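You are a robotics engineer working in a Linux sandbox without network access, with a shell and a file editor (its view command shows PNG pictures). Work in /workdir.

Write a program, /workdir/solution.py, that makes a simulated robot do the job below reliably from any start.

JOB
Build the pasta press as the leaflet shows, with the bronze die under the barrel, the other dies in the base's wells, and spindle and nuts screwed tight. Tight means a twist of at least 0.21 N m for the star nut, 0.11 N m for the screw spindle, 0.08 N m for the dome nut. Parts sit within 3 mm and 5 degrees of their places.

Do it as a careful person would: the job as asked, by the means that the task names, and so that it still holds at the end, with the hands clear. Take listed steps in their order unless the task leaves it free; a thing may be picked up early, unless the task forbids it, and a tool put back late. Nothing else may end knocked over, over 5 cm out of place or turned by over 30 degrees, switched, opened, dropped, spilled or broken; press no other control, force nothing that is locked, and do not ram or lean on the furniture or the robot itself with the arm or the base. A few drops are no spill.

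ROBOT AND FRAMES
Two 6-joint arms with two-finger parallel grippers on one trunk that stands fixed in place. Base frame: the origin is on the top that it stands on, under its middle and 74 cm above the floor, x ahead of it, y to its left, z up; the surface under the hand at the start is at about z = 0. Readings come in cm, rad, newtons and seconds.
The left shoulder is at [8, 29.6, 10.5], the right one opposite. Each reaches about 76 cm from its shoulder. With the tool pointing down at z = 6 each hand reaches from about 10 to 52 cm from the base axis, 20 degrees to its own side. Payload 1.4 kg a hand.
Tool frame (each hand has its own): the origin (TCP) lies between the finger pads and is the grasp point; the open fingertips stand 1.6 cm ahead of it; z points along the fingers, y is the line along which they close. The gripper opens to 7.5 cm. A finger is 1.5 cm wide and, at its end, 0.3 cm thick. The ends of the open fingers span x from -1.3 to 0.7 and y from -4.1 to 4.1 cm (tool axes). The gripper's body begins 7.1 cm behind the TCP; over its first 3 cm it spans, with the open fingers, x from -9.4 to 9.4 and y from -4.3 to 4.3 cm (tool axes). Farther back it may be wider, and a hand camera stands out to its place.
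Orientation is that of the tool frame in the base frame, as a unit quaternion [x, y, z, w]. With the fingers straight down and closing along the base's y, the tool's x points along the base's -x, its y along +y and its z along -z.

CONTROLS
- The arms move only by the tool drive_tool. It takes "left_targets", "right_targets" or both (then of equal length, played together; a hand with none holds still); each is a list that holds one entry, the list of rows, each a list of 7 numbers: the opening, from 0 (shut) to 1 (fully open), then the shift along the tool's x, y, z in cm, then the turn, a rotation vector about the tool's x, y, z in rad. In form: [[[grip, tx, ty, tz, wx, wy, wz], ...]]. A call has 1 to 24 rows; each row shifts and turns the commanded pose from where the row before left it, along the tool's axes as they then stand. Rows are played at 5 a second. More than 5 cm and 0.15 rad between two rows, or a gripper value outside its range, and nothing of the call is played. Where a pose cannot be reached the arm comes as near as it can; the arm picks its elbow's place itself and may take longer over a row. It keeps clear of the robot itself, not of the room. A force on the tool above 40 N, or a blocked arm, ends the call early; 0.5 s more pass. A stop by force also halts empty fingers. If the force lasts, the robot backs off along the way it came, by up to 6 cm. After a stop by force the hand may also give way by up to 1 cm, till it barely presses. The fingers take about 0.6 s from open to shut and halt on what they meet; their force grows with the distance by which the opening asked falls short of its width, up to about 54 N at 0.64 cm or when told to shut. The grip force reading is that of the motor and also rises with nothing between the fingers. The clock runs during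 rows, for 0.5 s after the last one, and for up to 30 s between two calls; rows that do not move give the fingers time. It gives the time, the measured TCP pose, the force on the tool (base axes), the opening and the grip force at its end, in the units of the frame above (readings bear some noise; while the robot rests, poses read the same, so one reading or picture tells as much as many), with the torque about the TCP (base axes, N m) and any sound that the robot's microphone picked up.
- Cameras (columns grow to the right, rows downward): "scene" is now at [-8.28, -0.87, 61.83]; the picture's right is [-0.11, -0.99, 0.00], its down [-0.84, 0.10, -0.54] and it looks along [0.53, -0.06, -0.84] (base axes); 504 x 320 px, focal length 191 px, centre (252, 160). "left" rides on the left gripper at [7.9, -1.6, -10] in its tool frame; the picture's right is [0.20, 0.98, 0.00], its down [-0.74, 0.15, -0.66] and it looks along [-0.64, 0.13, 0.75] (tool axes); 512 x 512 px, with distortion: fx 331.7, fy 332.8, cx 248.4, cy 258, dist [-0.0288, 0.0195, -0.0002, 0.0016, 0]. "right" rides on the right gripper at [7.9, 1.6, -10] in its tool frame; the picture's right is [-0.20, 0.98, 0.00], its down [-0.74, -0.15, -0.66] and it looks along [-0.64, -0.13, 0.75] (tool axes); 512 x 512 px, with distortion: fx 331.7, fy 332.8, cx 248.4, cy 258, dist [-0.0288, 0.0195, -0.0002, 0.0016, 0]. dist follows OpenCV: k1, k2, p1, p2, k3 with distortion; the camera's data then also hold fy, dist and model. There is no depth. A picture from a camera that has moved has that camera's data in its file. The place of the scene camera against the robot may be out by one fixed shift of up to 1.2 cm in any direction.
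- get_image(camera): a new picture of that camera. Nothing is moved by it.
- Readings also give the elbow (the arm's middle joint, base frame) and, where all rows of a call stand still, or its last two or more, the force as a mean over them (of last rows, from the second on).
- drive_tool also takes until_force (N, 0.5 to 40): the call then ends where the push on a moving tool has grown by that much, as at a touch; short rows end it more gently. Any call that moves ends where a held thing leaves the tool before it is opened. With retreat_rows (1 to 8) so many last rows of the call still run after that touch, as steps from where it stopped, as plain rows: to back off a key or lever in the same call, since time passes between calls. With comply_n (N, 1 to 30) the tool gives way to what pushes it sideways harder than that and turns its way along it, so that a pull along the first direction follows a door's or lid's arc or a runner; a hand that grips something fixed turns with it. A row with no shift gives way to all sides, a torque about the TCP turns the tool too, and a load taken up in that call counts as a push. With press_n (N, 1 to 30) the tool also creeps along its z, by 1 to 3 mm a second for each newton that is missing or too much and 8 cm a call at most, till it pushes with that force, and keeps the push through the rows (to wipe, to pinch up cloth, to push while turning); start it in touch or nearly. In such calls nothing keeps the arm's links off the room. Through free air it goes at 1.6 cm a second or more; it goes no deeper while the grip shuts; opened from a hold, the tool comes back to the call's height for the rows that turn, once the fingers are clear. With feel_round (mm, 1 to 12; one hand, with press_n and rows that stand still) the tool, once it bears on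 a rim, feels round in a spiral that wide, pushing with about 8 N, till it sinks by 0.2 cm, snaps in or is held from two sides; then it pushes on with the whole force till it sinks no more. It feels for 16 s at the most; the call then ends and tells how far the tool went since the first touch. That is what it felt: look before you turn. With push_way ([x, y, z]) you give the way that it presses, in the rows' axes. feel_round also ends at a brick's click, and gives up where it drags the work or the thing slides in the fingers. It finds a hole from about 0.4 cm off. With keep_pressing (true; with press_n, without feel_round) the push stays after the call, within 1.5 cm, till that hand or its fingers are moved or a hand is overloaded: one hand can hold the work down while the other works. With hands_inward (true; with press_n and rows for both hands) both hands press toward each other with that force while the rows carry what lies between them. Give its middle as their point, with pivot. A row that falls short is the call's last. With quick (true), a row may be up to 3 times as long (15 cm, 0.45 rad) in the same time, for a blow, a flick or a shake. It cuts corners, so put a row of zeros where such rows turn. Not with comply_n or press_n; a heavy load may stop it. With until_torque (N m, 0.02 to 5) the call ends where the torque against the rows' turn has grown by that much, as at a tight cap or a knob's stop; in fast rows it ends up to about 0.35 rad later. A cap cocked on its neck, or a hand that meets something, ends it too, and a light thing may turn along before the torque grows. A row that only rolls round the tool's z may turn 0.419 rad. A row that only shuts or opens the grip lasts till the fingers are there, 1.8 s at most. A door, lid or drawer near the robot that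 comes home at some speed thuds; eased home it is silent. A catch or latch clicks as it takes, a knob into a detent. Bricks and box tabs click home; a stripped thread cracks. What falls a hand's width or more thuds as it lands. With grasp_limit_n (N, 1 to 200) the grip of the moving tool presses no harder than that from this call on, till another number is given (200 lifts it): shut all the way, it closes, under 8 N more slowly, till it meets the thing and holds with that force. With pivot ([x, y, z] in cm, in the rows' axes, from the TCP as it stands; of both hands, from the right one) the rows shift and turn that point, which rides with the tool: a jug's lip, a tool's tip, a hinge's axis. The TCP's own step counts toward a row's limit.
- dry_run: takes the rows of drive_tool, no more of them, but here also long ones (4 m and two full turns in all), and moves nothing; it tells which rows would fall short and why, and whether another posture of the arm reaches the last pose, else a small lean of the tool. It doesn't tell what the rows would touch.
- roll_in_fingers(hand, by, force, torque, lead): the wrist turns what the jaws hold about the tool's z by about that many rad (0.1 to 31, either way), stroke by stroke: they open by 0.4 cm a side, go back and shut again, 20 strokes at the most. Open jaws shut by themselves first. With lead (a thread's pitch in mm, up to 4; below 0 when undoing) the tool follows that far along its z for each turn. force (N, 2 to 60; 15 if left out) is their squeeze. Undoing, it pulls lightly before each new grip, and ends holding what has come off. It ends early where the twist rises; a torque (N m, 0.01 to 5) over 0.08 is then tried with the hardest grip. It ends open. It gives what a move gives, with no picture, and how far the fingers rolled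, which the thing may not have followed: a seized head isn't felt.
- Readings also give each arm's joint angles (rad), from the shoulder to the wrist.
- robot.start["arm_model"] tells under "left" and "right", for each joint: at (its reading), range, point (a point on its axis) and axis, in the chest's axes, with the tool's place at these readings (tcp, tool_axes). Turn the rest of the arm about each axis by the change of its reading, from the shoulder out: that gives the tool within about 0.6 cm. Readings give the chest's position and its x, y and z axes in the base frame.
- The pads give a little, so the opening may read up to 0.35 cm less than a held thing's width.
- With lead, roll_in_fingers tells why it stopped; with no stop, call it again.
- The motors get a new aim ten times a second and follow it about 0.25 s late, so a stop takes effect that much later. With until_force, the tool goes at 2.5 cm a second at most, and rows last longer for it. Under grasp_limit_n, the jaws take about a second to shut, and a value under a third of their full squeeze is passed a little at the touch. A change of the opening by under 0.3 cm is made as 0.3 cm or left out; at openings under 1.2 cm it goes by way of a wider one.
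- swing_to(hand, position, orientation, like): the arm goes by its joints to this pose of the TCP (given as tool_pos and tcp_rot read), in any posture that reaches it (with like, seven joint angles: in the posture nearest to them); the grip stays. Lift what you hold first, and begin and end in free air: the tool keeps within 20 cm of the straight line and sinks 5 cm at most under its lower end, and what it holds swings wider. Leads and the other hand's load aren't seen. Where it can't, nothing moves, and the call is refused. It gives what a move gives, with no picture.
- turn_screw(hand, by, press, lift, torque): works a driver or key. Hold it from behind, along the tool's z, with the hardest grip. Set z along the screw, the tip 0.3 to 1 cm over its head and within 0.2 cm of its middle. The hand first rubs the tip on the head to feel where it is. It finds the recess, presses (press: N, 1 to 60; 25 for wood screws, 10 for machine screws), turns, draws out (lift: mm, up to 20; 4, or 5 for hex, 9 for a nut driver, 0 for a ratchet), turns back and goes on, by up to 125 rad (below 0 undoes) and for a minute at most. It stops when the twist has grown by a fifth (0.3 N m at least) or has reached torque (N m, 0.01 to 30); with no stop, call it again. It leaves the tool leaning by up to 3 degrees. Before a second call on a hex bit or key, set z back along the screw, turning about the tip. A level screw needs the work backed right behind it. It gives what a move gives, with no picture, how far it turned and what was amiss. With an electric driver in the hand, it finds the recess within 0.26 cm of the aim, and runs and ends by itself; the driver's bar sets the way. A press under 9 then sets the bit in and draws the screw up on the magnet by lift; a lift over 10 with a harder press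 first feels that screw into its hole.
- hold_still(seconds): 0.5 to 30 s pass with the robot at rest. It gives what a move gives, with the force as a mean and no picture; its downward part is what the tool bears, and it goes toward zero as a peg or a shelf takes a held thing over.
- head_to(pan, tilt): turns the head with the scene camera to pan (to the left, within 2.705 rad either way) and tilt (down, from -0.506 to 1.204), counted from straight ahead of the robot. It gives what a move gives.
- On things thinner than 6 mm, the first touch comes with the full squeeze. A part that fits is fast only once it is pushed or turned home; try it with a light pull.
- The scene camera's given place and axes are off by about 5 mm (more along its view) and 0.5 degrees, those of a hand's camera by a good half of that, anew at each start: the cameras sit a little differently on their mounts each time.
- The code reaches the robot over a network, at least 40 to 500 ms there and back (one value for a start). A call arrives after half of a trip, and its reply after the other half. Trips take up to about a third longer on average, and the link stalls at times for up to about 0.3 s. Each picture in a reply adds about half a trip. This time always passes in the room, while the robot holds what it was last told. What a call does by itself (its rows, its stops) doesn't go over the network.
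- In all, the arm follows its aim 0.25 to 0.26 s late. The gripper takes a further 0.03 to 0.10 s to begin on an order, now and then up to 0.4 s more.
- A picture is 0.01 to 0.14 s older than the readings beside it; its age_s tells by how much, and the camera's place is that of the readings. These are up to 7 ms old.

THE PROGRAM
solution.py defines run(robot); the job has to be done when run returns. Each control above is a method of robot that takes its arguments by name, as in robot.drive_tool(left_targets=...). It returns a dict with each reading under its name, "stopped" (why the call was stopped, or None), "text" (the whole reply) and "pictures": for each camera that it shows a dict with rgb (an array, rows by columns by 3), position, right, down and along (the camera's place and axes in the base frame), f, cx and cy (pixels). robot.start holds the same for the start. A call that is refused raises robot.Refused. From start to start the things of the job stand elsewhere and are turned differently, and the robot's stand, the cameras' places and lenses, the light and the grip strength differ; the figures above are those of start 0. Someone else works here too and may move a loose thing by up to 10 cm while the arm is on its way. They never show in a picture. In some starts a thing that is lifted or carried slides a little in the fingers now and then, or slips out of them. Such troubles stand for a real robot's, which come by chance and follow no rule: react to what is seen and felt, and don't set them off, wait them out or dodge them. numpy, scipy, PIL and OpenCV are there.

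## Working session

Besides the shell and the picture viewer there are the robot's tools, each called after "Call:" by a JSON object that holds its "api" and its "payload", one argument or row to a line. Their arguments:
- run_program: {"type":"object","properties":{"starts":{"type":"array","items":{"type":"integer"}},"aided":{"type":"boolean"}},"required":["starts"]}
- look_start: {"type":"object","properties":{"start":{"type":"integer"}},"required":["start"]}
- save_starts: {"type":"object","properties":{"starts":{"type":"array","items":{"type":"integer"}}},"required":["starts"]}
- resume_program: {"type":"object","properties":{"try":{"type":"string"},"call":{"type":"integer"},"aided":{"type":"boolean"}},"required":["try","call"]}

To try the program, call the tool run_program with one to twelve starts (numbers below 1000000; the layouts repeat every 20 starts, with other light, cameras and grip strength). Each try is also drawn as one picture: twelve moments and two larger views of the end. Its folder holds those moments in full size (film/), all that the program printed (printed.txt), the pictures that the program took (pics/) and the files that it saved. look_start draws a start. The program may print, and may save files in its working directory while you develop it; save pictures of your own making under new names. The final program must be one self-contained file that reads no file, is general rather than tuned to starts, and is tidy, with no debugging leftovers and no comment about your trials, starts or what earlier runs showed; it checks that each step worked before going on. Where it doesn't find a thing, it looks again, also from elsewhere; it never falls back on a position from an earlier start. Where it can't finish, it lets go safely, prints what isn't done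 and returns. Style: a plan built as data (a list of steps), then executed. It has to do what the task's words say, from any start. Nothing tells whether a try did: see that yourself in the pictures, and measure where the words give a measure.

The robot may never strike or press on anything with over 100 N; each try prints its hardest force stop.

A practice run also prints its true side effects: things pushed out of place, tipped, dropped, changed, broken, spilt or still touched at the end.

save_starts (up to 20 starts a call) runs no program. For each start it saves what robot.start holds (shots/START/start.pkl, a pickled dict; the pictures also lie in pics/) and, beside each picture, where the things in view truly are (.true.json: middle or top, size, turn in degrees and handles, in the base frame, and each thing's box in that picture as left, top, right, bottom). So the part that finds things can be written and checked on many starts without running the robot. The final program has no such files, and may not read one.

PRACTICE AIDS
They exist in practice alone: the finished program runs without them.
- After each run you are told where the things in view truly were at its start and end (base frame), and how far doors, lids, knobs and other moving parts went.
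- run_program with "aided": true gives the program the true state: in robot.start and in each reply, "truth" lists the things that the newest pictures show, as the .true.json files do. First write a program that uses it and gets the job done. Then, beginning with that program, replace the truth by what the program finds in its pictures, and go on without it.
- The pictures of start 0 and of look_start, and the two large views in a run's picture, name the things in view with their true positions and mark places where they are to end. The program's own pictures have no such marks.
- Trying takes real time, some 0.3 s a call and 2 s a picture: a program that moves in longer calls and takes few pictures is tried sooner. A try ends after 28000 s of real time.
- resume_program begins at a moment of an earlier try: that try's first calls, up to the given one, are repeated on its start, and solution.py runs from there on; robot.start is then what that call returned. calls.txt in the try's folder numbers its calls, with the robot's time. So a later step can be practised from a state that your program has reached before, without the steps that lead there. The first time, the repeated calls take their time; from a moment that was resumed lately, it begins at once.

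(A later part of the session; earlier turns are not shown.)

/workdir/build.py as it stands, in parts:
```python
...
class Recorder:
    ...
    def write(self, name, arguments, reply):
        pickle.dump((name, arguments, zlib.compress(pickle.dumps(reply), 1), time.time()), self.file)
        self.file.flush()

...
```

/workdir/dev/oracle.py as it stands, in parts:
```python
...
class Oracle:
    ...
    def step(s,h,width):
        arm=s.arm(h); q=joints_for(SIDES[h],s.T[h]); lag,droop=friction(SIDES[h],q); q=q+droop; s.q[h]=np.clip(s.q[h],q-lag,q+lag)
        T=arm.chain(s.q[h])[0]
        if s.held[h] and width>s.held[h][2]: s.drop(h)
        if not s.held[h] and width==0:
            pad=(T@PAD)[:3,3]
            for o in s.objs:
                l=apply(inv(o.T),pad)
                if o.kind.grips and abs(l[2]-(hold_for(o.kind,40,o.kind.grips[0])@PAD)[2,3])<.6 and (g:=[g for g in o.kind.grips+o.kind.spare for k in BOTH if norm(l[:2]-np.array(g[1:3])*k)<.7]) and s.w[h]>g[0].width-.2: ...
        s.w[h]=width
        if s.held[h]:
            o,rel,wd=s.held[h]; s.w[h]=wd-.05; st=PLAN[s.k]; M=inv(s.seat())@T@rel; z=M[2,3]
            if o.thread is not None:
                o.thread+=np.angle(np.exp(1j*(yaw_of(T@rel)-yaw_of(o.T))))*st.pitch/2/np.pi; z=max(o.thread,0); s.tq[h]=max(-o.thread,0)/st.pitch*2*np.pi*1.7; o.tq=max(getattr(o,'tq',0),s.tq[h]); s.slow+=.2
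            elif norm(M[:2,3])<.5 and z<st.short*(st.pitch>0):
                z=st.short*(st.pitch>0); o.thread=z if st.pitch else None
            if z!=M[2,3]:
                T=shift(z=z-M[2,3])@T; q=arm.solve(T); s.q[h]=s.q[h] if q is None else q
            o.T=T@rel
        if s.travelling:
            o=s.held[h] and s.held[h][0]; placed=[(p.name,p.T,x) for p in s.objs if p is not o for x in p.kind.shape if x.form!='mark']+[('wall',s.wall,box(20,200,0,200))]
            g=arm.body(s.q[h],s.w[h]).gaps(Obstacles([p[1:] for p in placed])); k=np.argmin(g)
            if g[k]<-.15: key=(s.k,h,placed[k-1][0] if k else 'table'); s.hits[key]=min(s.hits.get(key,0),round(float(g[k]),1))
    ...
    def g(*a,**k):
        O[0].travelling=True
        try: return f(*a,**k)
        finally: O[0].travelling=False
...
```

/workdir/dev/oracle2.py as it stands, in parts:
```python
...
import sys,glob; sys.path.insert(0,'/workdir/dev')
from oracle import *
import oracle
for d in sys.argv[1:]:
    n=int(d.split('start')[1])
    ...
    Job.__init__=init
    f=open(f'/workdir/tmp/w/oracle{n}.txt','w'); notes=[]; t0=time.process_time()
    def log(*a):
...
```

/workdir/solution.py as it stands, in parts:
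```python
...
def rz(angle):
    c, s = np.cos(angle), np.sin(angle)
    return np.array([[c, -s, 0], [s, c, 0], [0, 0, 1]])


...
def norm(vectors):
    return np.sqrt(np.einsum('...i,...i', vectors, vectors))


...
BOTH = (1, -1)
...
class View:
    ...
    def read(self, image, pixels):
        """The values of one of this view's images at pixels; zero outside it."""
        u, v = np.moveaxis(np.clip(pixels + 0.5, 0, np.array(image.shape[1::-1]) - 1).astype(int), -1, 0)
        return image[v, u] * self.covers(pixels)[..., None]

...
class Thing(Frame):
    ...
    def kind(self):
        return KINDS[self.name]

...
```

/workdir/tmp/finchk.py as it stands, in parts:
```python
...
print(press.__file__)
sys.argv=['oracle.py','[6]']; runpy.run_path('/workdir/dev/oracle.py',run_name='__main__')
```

Call:
{"api": "run_program", "payload": {
  "starts": [694,714,734,754],
  "aided": true
}}

```text
start 694: the program ran to its end; ended at 162 s after 52 calls; force stops 0; side effects: pp nut is still touched; picture: runs/046_start694/film.png
truly, at the start (base frame, cm): press base middle [29.8, 10.0, 10.8], turned -89.0 degrees; short pillar middle [42.7, 36.5, 3.6], turned -59.0 degrees; long pillar middle [39.9, 41.2, 5.6], turned -59.0 degrees; brass washer middle [34.6, 38.0, 1.8], turned -59.0 degrees; short pillar middle [48.4, 27.1, 3.6], turned -59.0 degrees; long pillar middle [45.5, 31.8, 5.6], turned -59.0 degrees; brass washer middle [37.4, 33.3, 1.8], turned -59.0 degrees; die plate middle [17.7, -9.9, 0.7], turned -69.0 degrees; crosshead bar middle [16.6, 24.3, 1.1], turned -95.0 degrees; bronze die middle [34.4, -5.1, 0.7], turned -71.0 degrees; white die middle [37.8, -12.6, 0.7], turned -77.0 degrees; brass barrel middle [35.4,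 -20.2, 3.1], turned -86.0 degrees; nylon piston middle [23.5, -25.2, 2.5], turned -79.0 degrees; hand wheel middle [37.5, -32.7, 1.2], turned -99.0 degrees; screw spindle middle [41.3, 26.1, 6.8], turned -59.0 degrees; dome nut middle [25.2, -34.4, 1.0], turned -89.0 degrees
truly, at the end (base frame, cm): press base middle [29.8, 10.0, 10.8], turned -89.0 degrees; short pillar middle [42.7, 36.5, 3.6], turned -59.0 degrees; long pillar middle [39.9, 41.2, 5.6], turned -59.0 degrees; brass washer middle [34.6, 38.0, 1.8], turned -59.0 degrees; short pillar middle [48.4, 27.1, 3.6], turned -59.0 degrees; long pillar middle [45.5, 31.8, 5.6], turned -59.0 degrees; brass washer middle [37.4, 33.3, 1.8], turned -59.0 degrees; die plate middle [17.7, -9.9, 0.7], turned -69.0 degrees; crosshead bar middle [16.6, 24.3, 1.1], turned -95.0 degrees; bronze die middle [34.4, -5.1, 0.7], turned -71.0 degrees; white die middle [37.8, -12.6, 0.7], turned -77.0 degrees; steel die middle [29.6, 50.5, 0.7], turned -100.0 degrees; brass barrel middle [32.3, -16.1, 3.1], turned -86.0 degrees; nylon piston middle [23.5, -25.2, 2.5], turned -79.0 degrees; hand wheel middle [37.5, -32.7, 1.2], turned -99.0 degrees; star nut middle [21.7, 42.7, 25.2], turned 91.0 degrees
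held left 2.79
real 237 cpu 46

start 714: the program ran to its end; ended at 189 s after 58 calls; force stops 0; side effects: pp nut is still touched; picture: runs/046_start714/film.png
truly, at the start (base frame, cm): press base middle [29.8, 10.0, 10.8], turned -89.0 degrees; short pillar middle [42.7, 36.5, 3.6], turned -59.0 degrees; long pillar middle [39.9, 41.2, 5.6], turned -59.0 degrees; brass washer middle [34.6, 38.0, 1.8], turned -59.0 degrees; short pillar middle [48.4, 27.1, 3.6], turned -59.0 degrees; long pillar middle [45.5, 31.8, 5.6], turned -59.0 degrees; brass washer middle [37.4, 33.3, 1.8], turned -59.0 degrees; die plate middle [17.7, -9.9, 0.7], turned -69.0 degrees; crosshead bar middle [16.6, 24.3, 1.1], turned -95.0 degrees; bronze die middle [34.4, -5.1, 0.7], turned -71.0 degrees; white die middle [37.8, -12.6, 0.7], turned -77.0 degrees; brass barrel middle [35.4, -20.2, 3.1], turned -86.0 degrees; nylon piston middle [23.5, -25.2, 2.5], turned -79.0 degrees; hand wheel middle [37.5, -32.7, 1.2], turned -99.0 degrees; screw spindle middle [41.3, 26.1, 6.8], turned -59.0 degrees; dome nut middle [25.2, -34.4, 1.0], turned -89.0 degrees
truly, at the end (base frame, cm): press base middle [29.8, 10.0, 10.8], turned -89.0 degrees; short pillar middle [42.7, 36.5, 3.6], turned -59.0 degrees; long pillar middle [39.9, 41.2, 5.6], turned -59.0 degrees; brass washer middle [34.6, 38.0, 1.8], turned -59.0 degrees; short pillar middle [48.4, 27.1, 3.6], turned -59.0 degrees; long pillar middle [45.5, 31.8, 5.6], turned -59.0 degrees; brass washer middle [37.4, 33.3, 1.8], turned -59.0 degrees; die plate middle [17.7, -9.9, 0.7], turned -69.0 degrees; crosshead bar middle [16.6, 24.3, 1.1], turned -95.0 degrees; bronze die middle [34.4, -5.1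, 0.7], turned -71.0 degrees; white die middle [37.8, -12.6, 0.7], turned -77.0 degrees; steel die middle [29.6, 50.5, 0.7], turned -100.0 degrees; brass barrel middle [35.4, -20.2, 3.1], turned -86.0 degrees; nylon piston middle [23.5, -25.2, 2.5], turned -79.0 degrees; hand wheel middle [37.5, -32.7, 1.2], turned -99.0 degrees; star nut middle [21.7, 42.8, 25.0], turned 91.0 degrees
held left 2.76
real 268 cpu 52

start 734: the program ran to its end; ended at 173 s after 54 calls; force stops 0; side effects: pp nut is still touched; picture: runs/046_start734/film.png
truly, at the start (base frame, cm): press base middle [29.8, 10.0, 10.8], turned -89.0 degrees; short pillar middle [42.7, 36.5, 3.6], turned -59.0 degrees; long pillar middle [39.9, 41.2, 5.6], turned -59.0 degrees; brass washer middle [34.6, 38.0, 1.8], turned -59.0 degrees; short pillar middle [48.4, 27.1, 3.6], turned -59.0 degrees; long pillar middle [45.5, 31.8, 5.6], turned -59.0 degrees; brass washer middle [37.4, 33.3, 1.8], turned -59.0 degrees; die plate middle [17.7, -9.9, 0.7], turned -69.0 degrees; crosshead bar middle [16.6, 24.3, 1.1], turned -95.0 degrees; bronze die middle [34.4, -5.1, 0.7], turned -71.0 degrees; white die middle [37.8, -12.6, 0.7], turned -77.0 degrees; brass barrel middle [35.4, -20.2, 3.1], turned -86.0 degrees; nylon piston middle [23.5, -25.2, 2.5], turned -79.0 degrees; hand wheel middle [37.5, -32.7, 1.2], turned -99.0 degrees; screw spindle middle [41.3, 26.1, 6.8], turned -59.0 degrees; dome nut middle [25.2, -34.4, 1.0], turned -89.0 degrees
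truly, at the end (base frame, cm): press base middle [29.8, 10.0, 10.8], turned -89.0 degrees; short pillar middle [42.7, 36.5, 3.6], turned -59.0 degrees; long pillar middle [39.9, 41.2, 5.6], turned -59.0 degrees; brass washer middle [34.6, 38.0, 1.8], turned -59.0 degrees; short pillar middle [48.4, 27.1, 3.6], turned -59.0 degrees; long pillar middle [45.5, 31.8, 5.6], turned -59.0 degrees; brass washer middle [37.4, 33.3, 1.8], turned -59.0 degrees; die plate middle [17.7, -9.9, 0.7], turned -69.0 degrees; crosshead bar middle [16.6, 24.3, 1.1], turned -95.0 degrees; bronze die middle [34.4, -5.1, 0.7], turned -71.0 degrees; white die middle [37.8, -12.6, 0.7], turned -77.0 degrees; steel die middle [29.6, 50.5, 0.7], turned -100.0 degrees; brass barrel middle [35.4, -20.2, 3.1], turned -86.0 degrees; nylon piston middle [23.5, -25.2, 2.5], turned -79.0 degrees; hand wheel middle [37.5, -32.7, 1.2], turned -99.0 degrees; star nut middle [21.5, 42.6, 25.1], turned 30.0 degrees
held left 2.77
real 243 cpu 46

start 754: the program ran to its end; ended at 170 s after 57 calls; force stops 0; side effects: pp nut is still touched; picture: runs/046_start754/film.png
truly, at the start (base frame, cm): press base middle [29.8, 10.0, 10.8], turned -89.0 degrees; short pillar middle [42.7, 36.5, 3.6], turned -59.0 degrees; long pillar middle [39.9, 41.2, 5.6], turned -59.0 degrees; brass washer middle [34.6, 38.0, 1.8], turned -59.0 degrees; short pillar middle [48.4, 27.1, 3.6], turned -59.0 degrees; long pillar middle [45.5, 31.8, 5.6], turned -59.0 degrees; brass washer middle [37.4, 33.3, 1.8], turned -59.0 degrees; die plate middle [17.7, -9.9, 0.7], turned -69.0 degrees; crosshead bar middle [16.6, 24.3, 1.1], turned -95.0 degrees; bronze die middle [34.4, -5.1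, 0.7], turned -71.0 degrees; white die middle [37.8, -12.6, 0.7], turned -77.0 degrees; brass barrel middle [35.4, -20.2, 3.1], turned -86.0 degrees; nylon piston middle [23.5, -25.2, 2.5], turned -79.0 degrees; hand wheel middle [37.5, -32.7, 1.2], turned -99.0 degrees; screw spindle middle [41.3, 26.1, 6.8], turned -59.0 degrees; dome nut middle [25.2, -34.4, 1.0], turned -89.0 degrees
truly, at the end (base frame, cm): press base middle [29.8, 10.0, 10.8], turned -89.0 degrees; short pillar middle [42.7, 36.5, 3.6], turned -59.0 degrees; long pillar middle [39.9, 41.2, 5.6], turned -59.0 degrees; brass washer middle [34.6, 38.0, 1.8], turned -59.0 degrees; short pillar middle [48.4, 27.1, 3.6], turned -59.0 degrees; long pillar middle [45.5, 31.8, 5.6], turned -59.0 degrees; brass washer middle [37.4, 33.3, 1.8], turned -59.0 degrees; die plate middle [17.7, -9.9, 0.7], turned -69.0 degrees; crosshead bar middle [16.6, 24.3, 1.1], turned -95.0 degrees; bronze die middle [34.4, -5.1, 0.7], turned -71.0 degrees; white die middle [37.8, -12.6, 0.7], turned -77.0 degrees; steel die middle [29.6, 50.5, 0.7], turned -100.0 degrees; brass barrel middle [35.4, -20.2, 3.1], turned -86.0 degrees; nylon piston middle [23.5, -25.2, 2.5], turned -79.0 degrees; hand wheel middle [37.5, -32.7, 1.2], turned -99.0 degrees; star nut middle [21.8, 43.0, 25.2], turned 91.0 degrees
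held left 2.77
real 238 cpu 46
```

```bash
cd /workdir; python3 build.py final && python3 tmp/lint.py; cp solution.py tmp/solution_v39.py; for s in 694 714 734 754; do echo == $s; grep -v "approach\|option\|sight\|slack\|found\|travel\|look" runs/046_start$s/log.txt | cut -c1-200; done
```

```text
unused defs ['run']
unused attrs []
undefined []
long lines []
blank runs []
== 694
  19   65.2     truth barrel [ 35.4 -20.2   3.1] -> [ 32.3 -16.1   3.1] tilt 0
  20   65.2 forget barrel
  24   79.2 SAVED 0 real 112 cpu 23
  24   79.2 NUT star nut [12.13 36.33  0.  ]
  24   79.2 grasp left 11.37 -35 True
  33  117.7 gripped 2.82 off [2.7 -3.7 -2.5 mm 1.5 0.4 0.6 deg]
  41  133.7 grasp left 1.47 35 False
  49  153.3 gripped 2.79 off [0.6 0.3 0.4 mm -0.1 0.4 -0.1 deg]
== 714
  24   91.1 search ['star nut'] [26. 64.  0.]
  27   99.2 search ['star nut'] [12. 56.  0.]
  29  104.0 SAVED 0 real 148 cpu 30
  29  104.0 NUT star nut [11.72 36.27 -0.  ]
  29  104.0 grasp left 12.05 -35 True
  38  143.8 gripped 2.82 off [0.8 -1.5 -0.8 mm 0.7 0.2 0.4 deg]
  46  159.8 grasp left 1.46 35 False
  55  179.7 gripped 2.76 off [-0.5 0.2 -0.3 mm -0.1 0.2 -0.0 deg]
== 734
  27   97.3 SAVED 0 real 127 cpu 24
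  27   97.3 NUT star nut [12.22 36.03 -0.  ]
  27   97.3 grasp left 14.10 -35 True
  35  131.4 gripped 2.81 off [0.1 0.3 -0.2 mm -0.1 0.1 -0.0 deg]
  43  146.7 grasp left 1.22 35 False
  51  162.8 gripped 2.79 off [-0.0 0.1 1.0 mm -0.2 0.0 0.2 deg]
== 754
  27   90.2 SAVED 0 real 118 cpu 23
  27   90.2 NUT star nut [12.87 36.05  0.  ]
  27   90.2 grasp left 11.15 -35 True
  36  127.0 gripped 2.84 off [2.3 -3.8 -1.9 mm 1.6 0.3 0.5 deg]
  44  141.3 grasp left 1.52 35 False
  54  161.3 gripped 2.77 off [-0.2 -0.6 0.2 mm 0.0 0.2 0.1 deg]
```

```bash
cd /workdir; rm -rf src_v39; cp -r src src_v39; cmp solution.py tmp/solution_v39.py && cp solution.py dev/press.py; export OMP_NUM_THREADS=1
timeout 280 python3 dev/oracle2.py 046_start714 > tmp/o_a.txt 2>&1 &
timeout 280 python3 dev/oracle2.py 045_start623 > tmp/o_b.txt 2>&1 &
wait; cat tmp/o_a.txt tmp/o_b.txt; python3 build.py; cmp solution.py tmp/solution_v39.py && echo same; diff tmp/solution_v37.py solution.py; grep -n -i "debug\|log(\|open(\|pickle\|truth\|start [0-9]\|trial run\|layout" solution.py; sed -n 1,32p solution.py; wc -l solution.py
```

```text
714 sim 1748 calls 870 cpu 96 ['The press is built.'] {} [np.float64(0.37), np.float64(0.37), np.float64(0.32), np.float64(0.52)]
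623 sim 1028 calls 527 cpu 195 ['Stopped, as fitting the star nut failed 6 times. Not done: star nut, s'] {(14, 'left', 'star nut'): -0.5} [np.float64(0.36)]
same
281a282,286
> def off_centre(width, offset, azimuths, cost):
>     """Grips beyond the middle of a thing, for where it stands too close to an arm's foot for any other."""
>     return tuple(Grip(width, offset * np.cos(np.radians(a)), offset * np.sin(np.radians(a)), a, cost) for a in azimuths)
> 
> 
309c314,315
<                      tuple(Grip(3.25, azimuth=a, cost=1.5) for a in (0, 10, 20, 40, 50))),
---
>                      tuple(Grip(3.25, azimuth=a, cost=1.5) for a in (0, 10, 20, 40, 50))
>                      + off_centre(2.9, 0.6, (30, 20, 40), 3.0) + off_centre(2.9, 0.95, (30, 20, 40), 4.0)),
1627c1633
< TABLE_TILTS = (30, 40, 47, 20, 10, 0, -10, -20, -30, -40)  # for a thing that only moves about the table
---
> TABLE_TILTS = (30, 40, 47, 20, 10, 0, -10, -20, -30, -35, -40)  # for a thing that only moves about the table
"""Builds the pasta press of the leaflet with two arms and their cameras.

Every part is a model of simple solids whose edges are fitted to the pictures.
One Kalman filter holds the places of the parts and the errors of arms and
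cameras. PLAN lists the leaflet's steps; Job carries them out and checks each.
Lengths are in cm and angles in rad, save where a name or text says degrees.
"""
from collections import namedtuple
from contextlib import suppress
from dataclasses import dataclass
from functools import cached_property
from itertools import islice, permutations

import cv2
import numpy as np
from scipy.sparse.csgraph import dijkstra
from scipy.spatial import ConvexHull
from scipy.spatial.distance import cdist
from scipy.spatial.transform import Rotation


class Trouble(Exception):
    """Something did not go as it should."""


class Blocked(Trouble):
    """There is no free way for an arm."""


class Halted(Trouble):
    """The robot ended a move early."""

2355 solution.py
```

View /workdir/runs/042_start603/film.png

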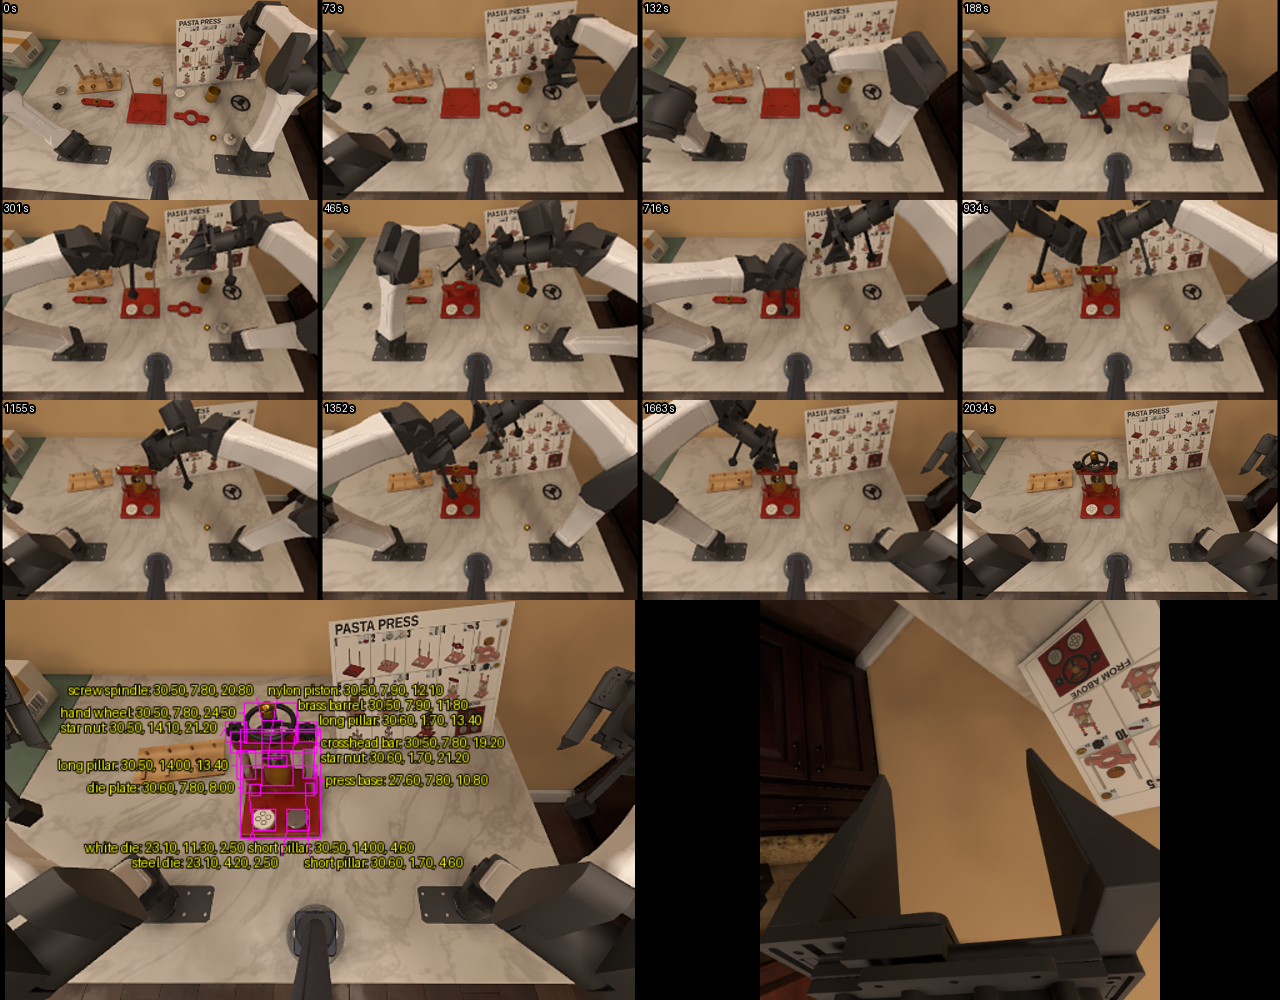

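View /workdir/runs/042_start601/film.png

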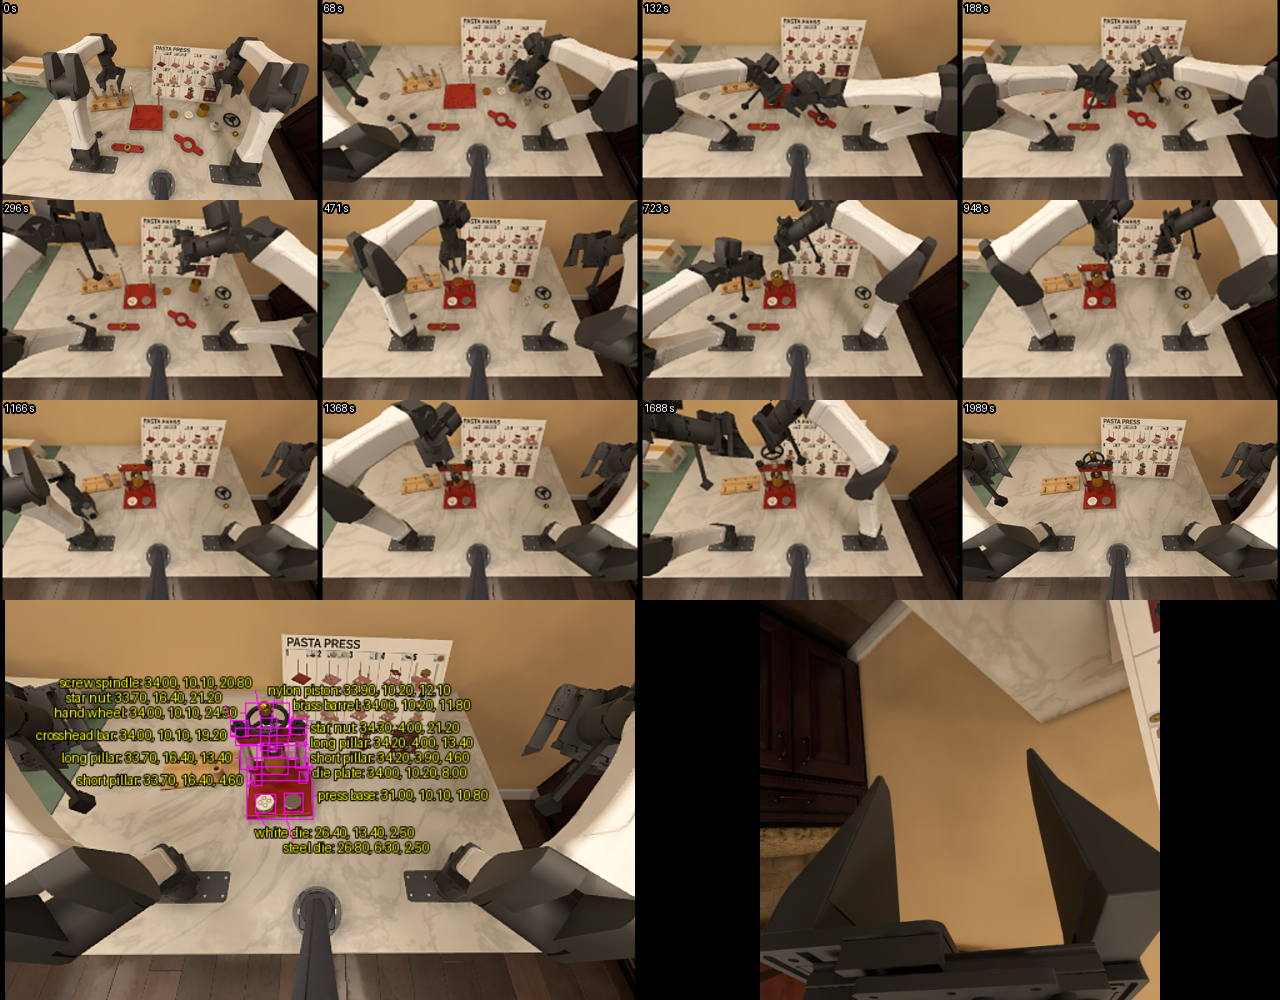

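View /workdir/runs/042_start610/film.png

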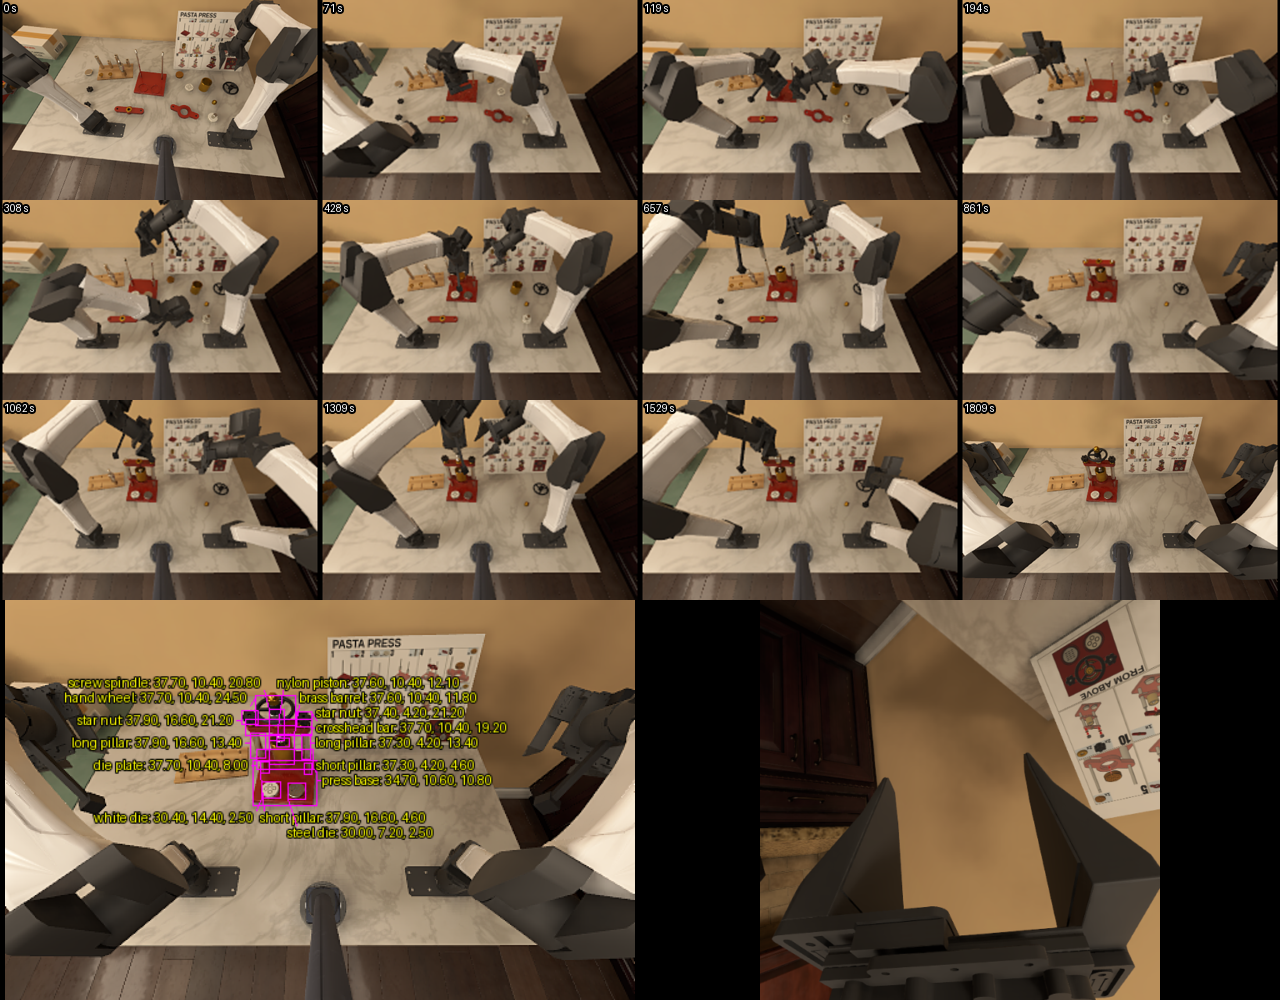

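```bash
cd /workdir; cmp solution.py tmp/solution_v39.py && echo "solution = v39"; python3 build.py; cmp solution.py tmp/solution_v39.py && echo "still v39"; export OMP_NUM_THREADS=1
# second copy of the stand-in, whose finger test knows the nut's six-fold symmetry
python3 - <<'E'
s=open('dev/oracle.py').read()
old="for k in BOTH if norm(l[:2]-np.array(g[1:3])*k)<.7]"
assert old in s
open('dev/oracle6.py','w').write(s.replace(old,"for k in range(max(o.kind.fold,2)) if norm(l[:2]-rz(2*np.pi*k/max(o.kind.fold,2))[:2,:2]@np.array(g[1:3]))<.7]"))
t=open('dev/oracle2.py').read().replace('from oracle import','from oracle6 import').replace('import oracle\n','import oracle6 as oracle\n').replace("oracle{n}.txt","oracle{n}b.txt")
open('dev/oracle26.py','w').write(t)
E
timeout 170 python3 dev/oracle2.py 045_start623 > tmp/o_a.txt 2>&1 &
timeout 170 python3 dev/oracle26.py 045_start623 > tmp/o_b.txt 2>&1 &
wait; echo A; cat tmp/o_a.txt; sed -n '/STEP 14/,$p' tmp/w/oracle623.txt | grep -v "approach\|option\|travel" | head -30 | cut -c1-150; echo B; cat tmp/o_b.txt; sed -n '/STEP 14/,/STEP 15/p' tmp/w/oracle623b.txt | grep -v "approach\|option\|travel\|more\|turned" | head -20 | cut -c1-150
```

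```text
solution = v39
still v39
A
455 900 cpu 54 STEP 14 star nut
455 900 cpu 74 grasp left 6.501775033428467 -35 True
464 914 cpu 75 gripped 0.0 off [ 0.   -0.01 -0.   -0.    0.    0.  ]
464 914 cpu 75 forget star nut
464 914 cpu 75 TROUBLE the fingers missed the star nut
468 925 cpu 75 search ['star nut'] [12.11 38.2   1.  ]
470 928 cpu 76 found star nut 0.9 [12.11 38.2 ] -1.3648860645825085
470 928 cpu 100 grasp left 8.04794230876845 -35 True
477 939 cpu 100 gripped 0.0 off [ 0.   -0.01  0.01  0.    0.   -0.  ]
477 939 cpu 100 forget star nut
477 939 cpu 100 TROUBLE the fingers missed the star nut
480 945 cpu 101 search ['star nut'] [12.11 38.2   1.  ]
482 948 cpu 102 found star nut 0.9 [12.11 38.2 ] -1.3648860645825085
482 948 cpu 125 grasp left 10.926697840967329 -35 True
489 959 cpu 125 gripped 0.0 off [-0.01 -0.    0.01  0.    0.   -0.  ]
489 959 cpu 125 forget star nut
489 959 cpu 125 TROUBLE the fingers missed the star nut
492 965 cpu 125 search ['star nut'] [12.11 38.2   1.  ]
494 969 cpu 126 found star nut 0.9 [12.11 38.2 ] -1.3648860645825085
494 969 cpu 149 grasp left 17.041381962403733 -35 True
501 980 cpu 150 gripped 0.0 off [ 0.  0.  0.  0.  0. -0.]
501 980 cpu 150 forget star nut
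501 980 cpu 150 TROUBLE the fingers missed the star nut
504 986 cpu 150 search ['star nut'] [12.11 38.2   1.  ]
506 989 cpu 151 found star nut 0.9 [12.11 38.2 ] -1.3648860645825085
B
623 sim 1642 calls 817 cpu 110 ['5:  4.9', 'r120', '14: staged 6.5', 'l108', 'l114', 'l108', 'The press is built.'] {} [np.float64(0.36), np.float64(0.37), np.float64(0.32), np.float64(0.52)]
455 900 cpu 55 STEP 14 star nut
455 900 cpu 74 grasp left 6.501775033428467 -35 True
464 914 cpu 75 gripped 2.85 off [ 0.   -0.01 -0.   -0.    0.    0.  ]
465 916 cpu 82 blocked
474 941 cpu 93 grasp left 1.036951559863191 35 False
482 957 cpu 93 gripped 2.85 off [ 0.01 -0.01  0.01 -0.    0.    0.  ]
491 975 cpu 95 miss [ 0. -0.  0.  0.  0. -0.]
492 978 cpu 95 in 0.20000000114722394
494 978 cpu 95 seen [ 0.01  0.    0.2   0.    0.   -0.  ]
495 979 cpu 95 down [ 0.01  0.    0.    0.    0.   -0.  ]
499 984 cpu 95 started [0.12 0.68 0.01]
499 984 cpu 96 stroke left 40.00000000000001 108.27042204869177 6.3
573 1142 cpu 98 check [0.17 0.   0.01] -0.004302591102064426
573 1142 cpu 98 STEP 15 spindle
```

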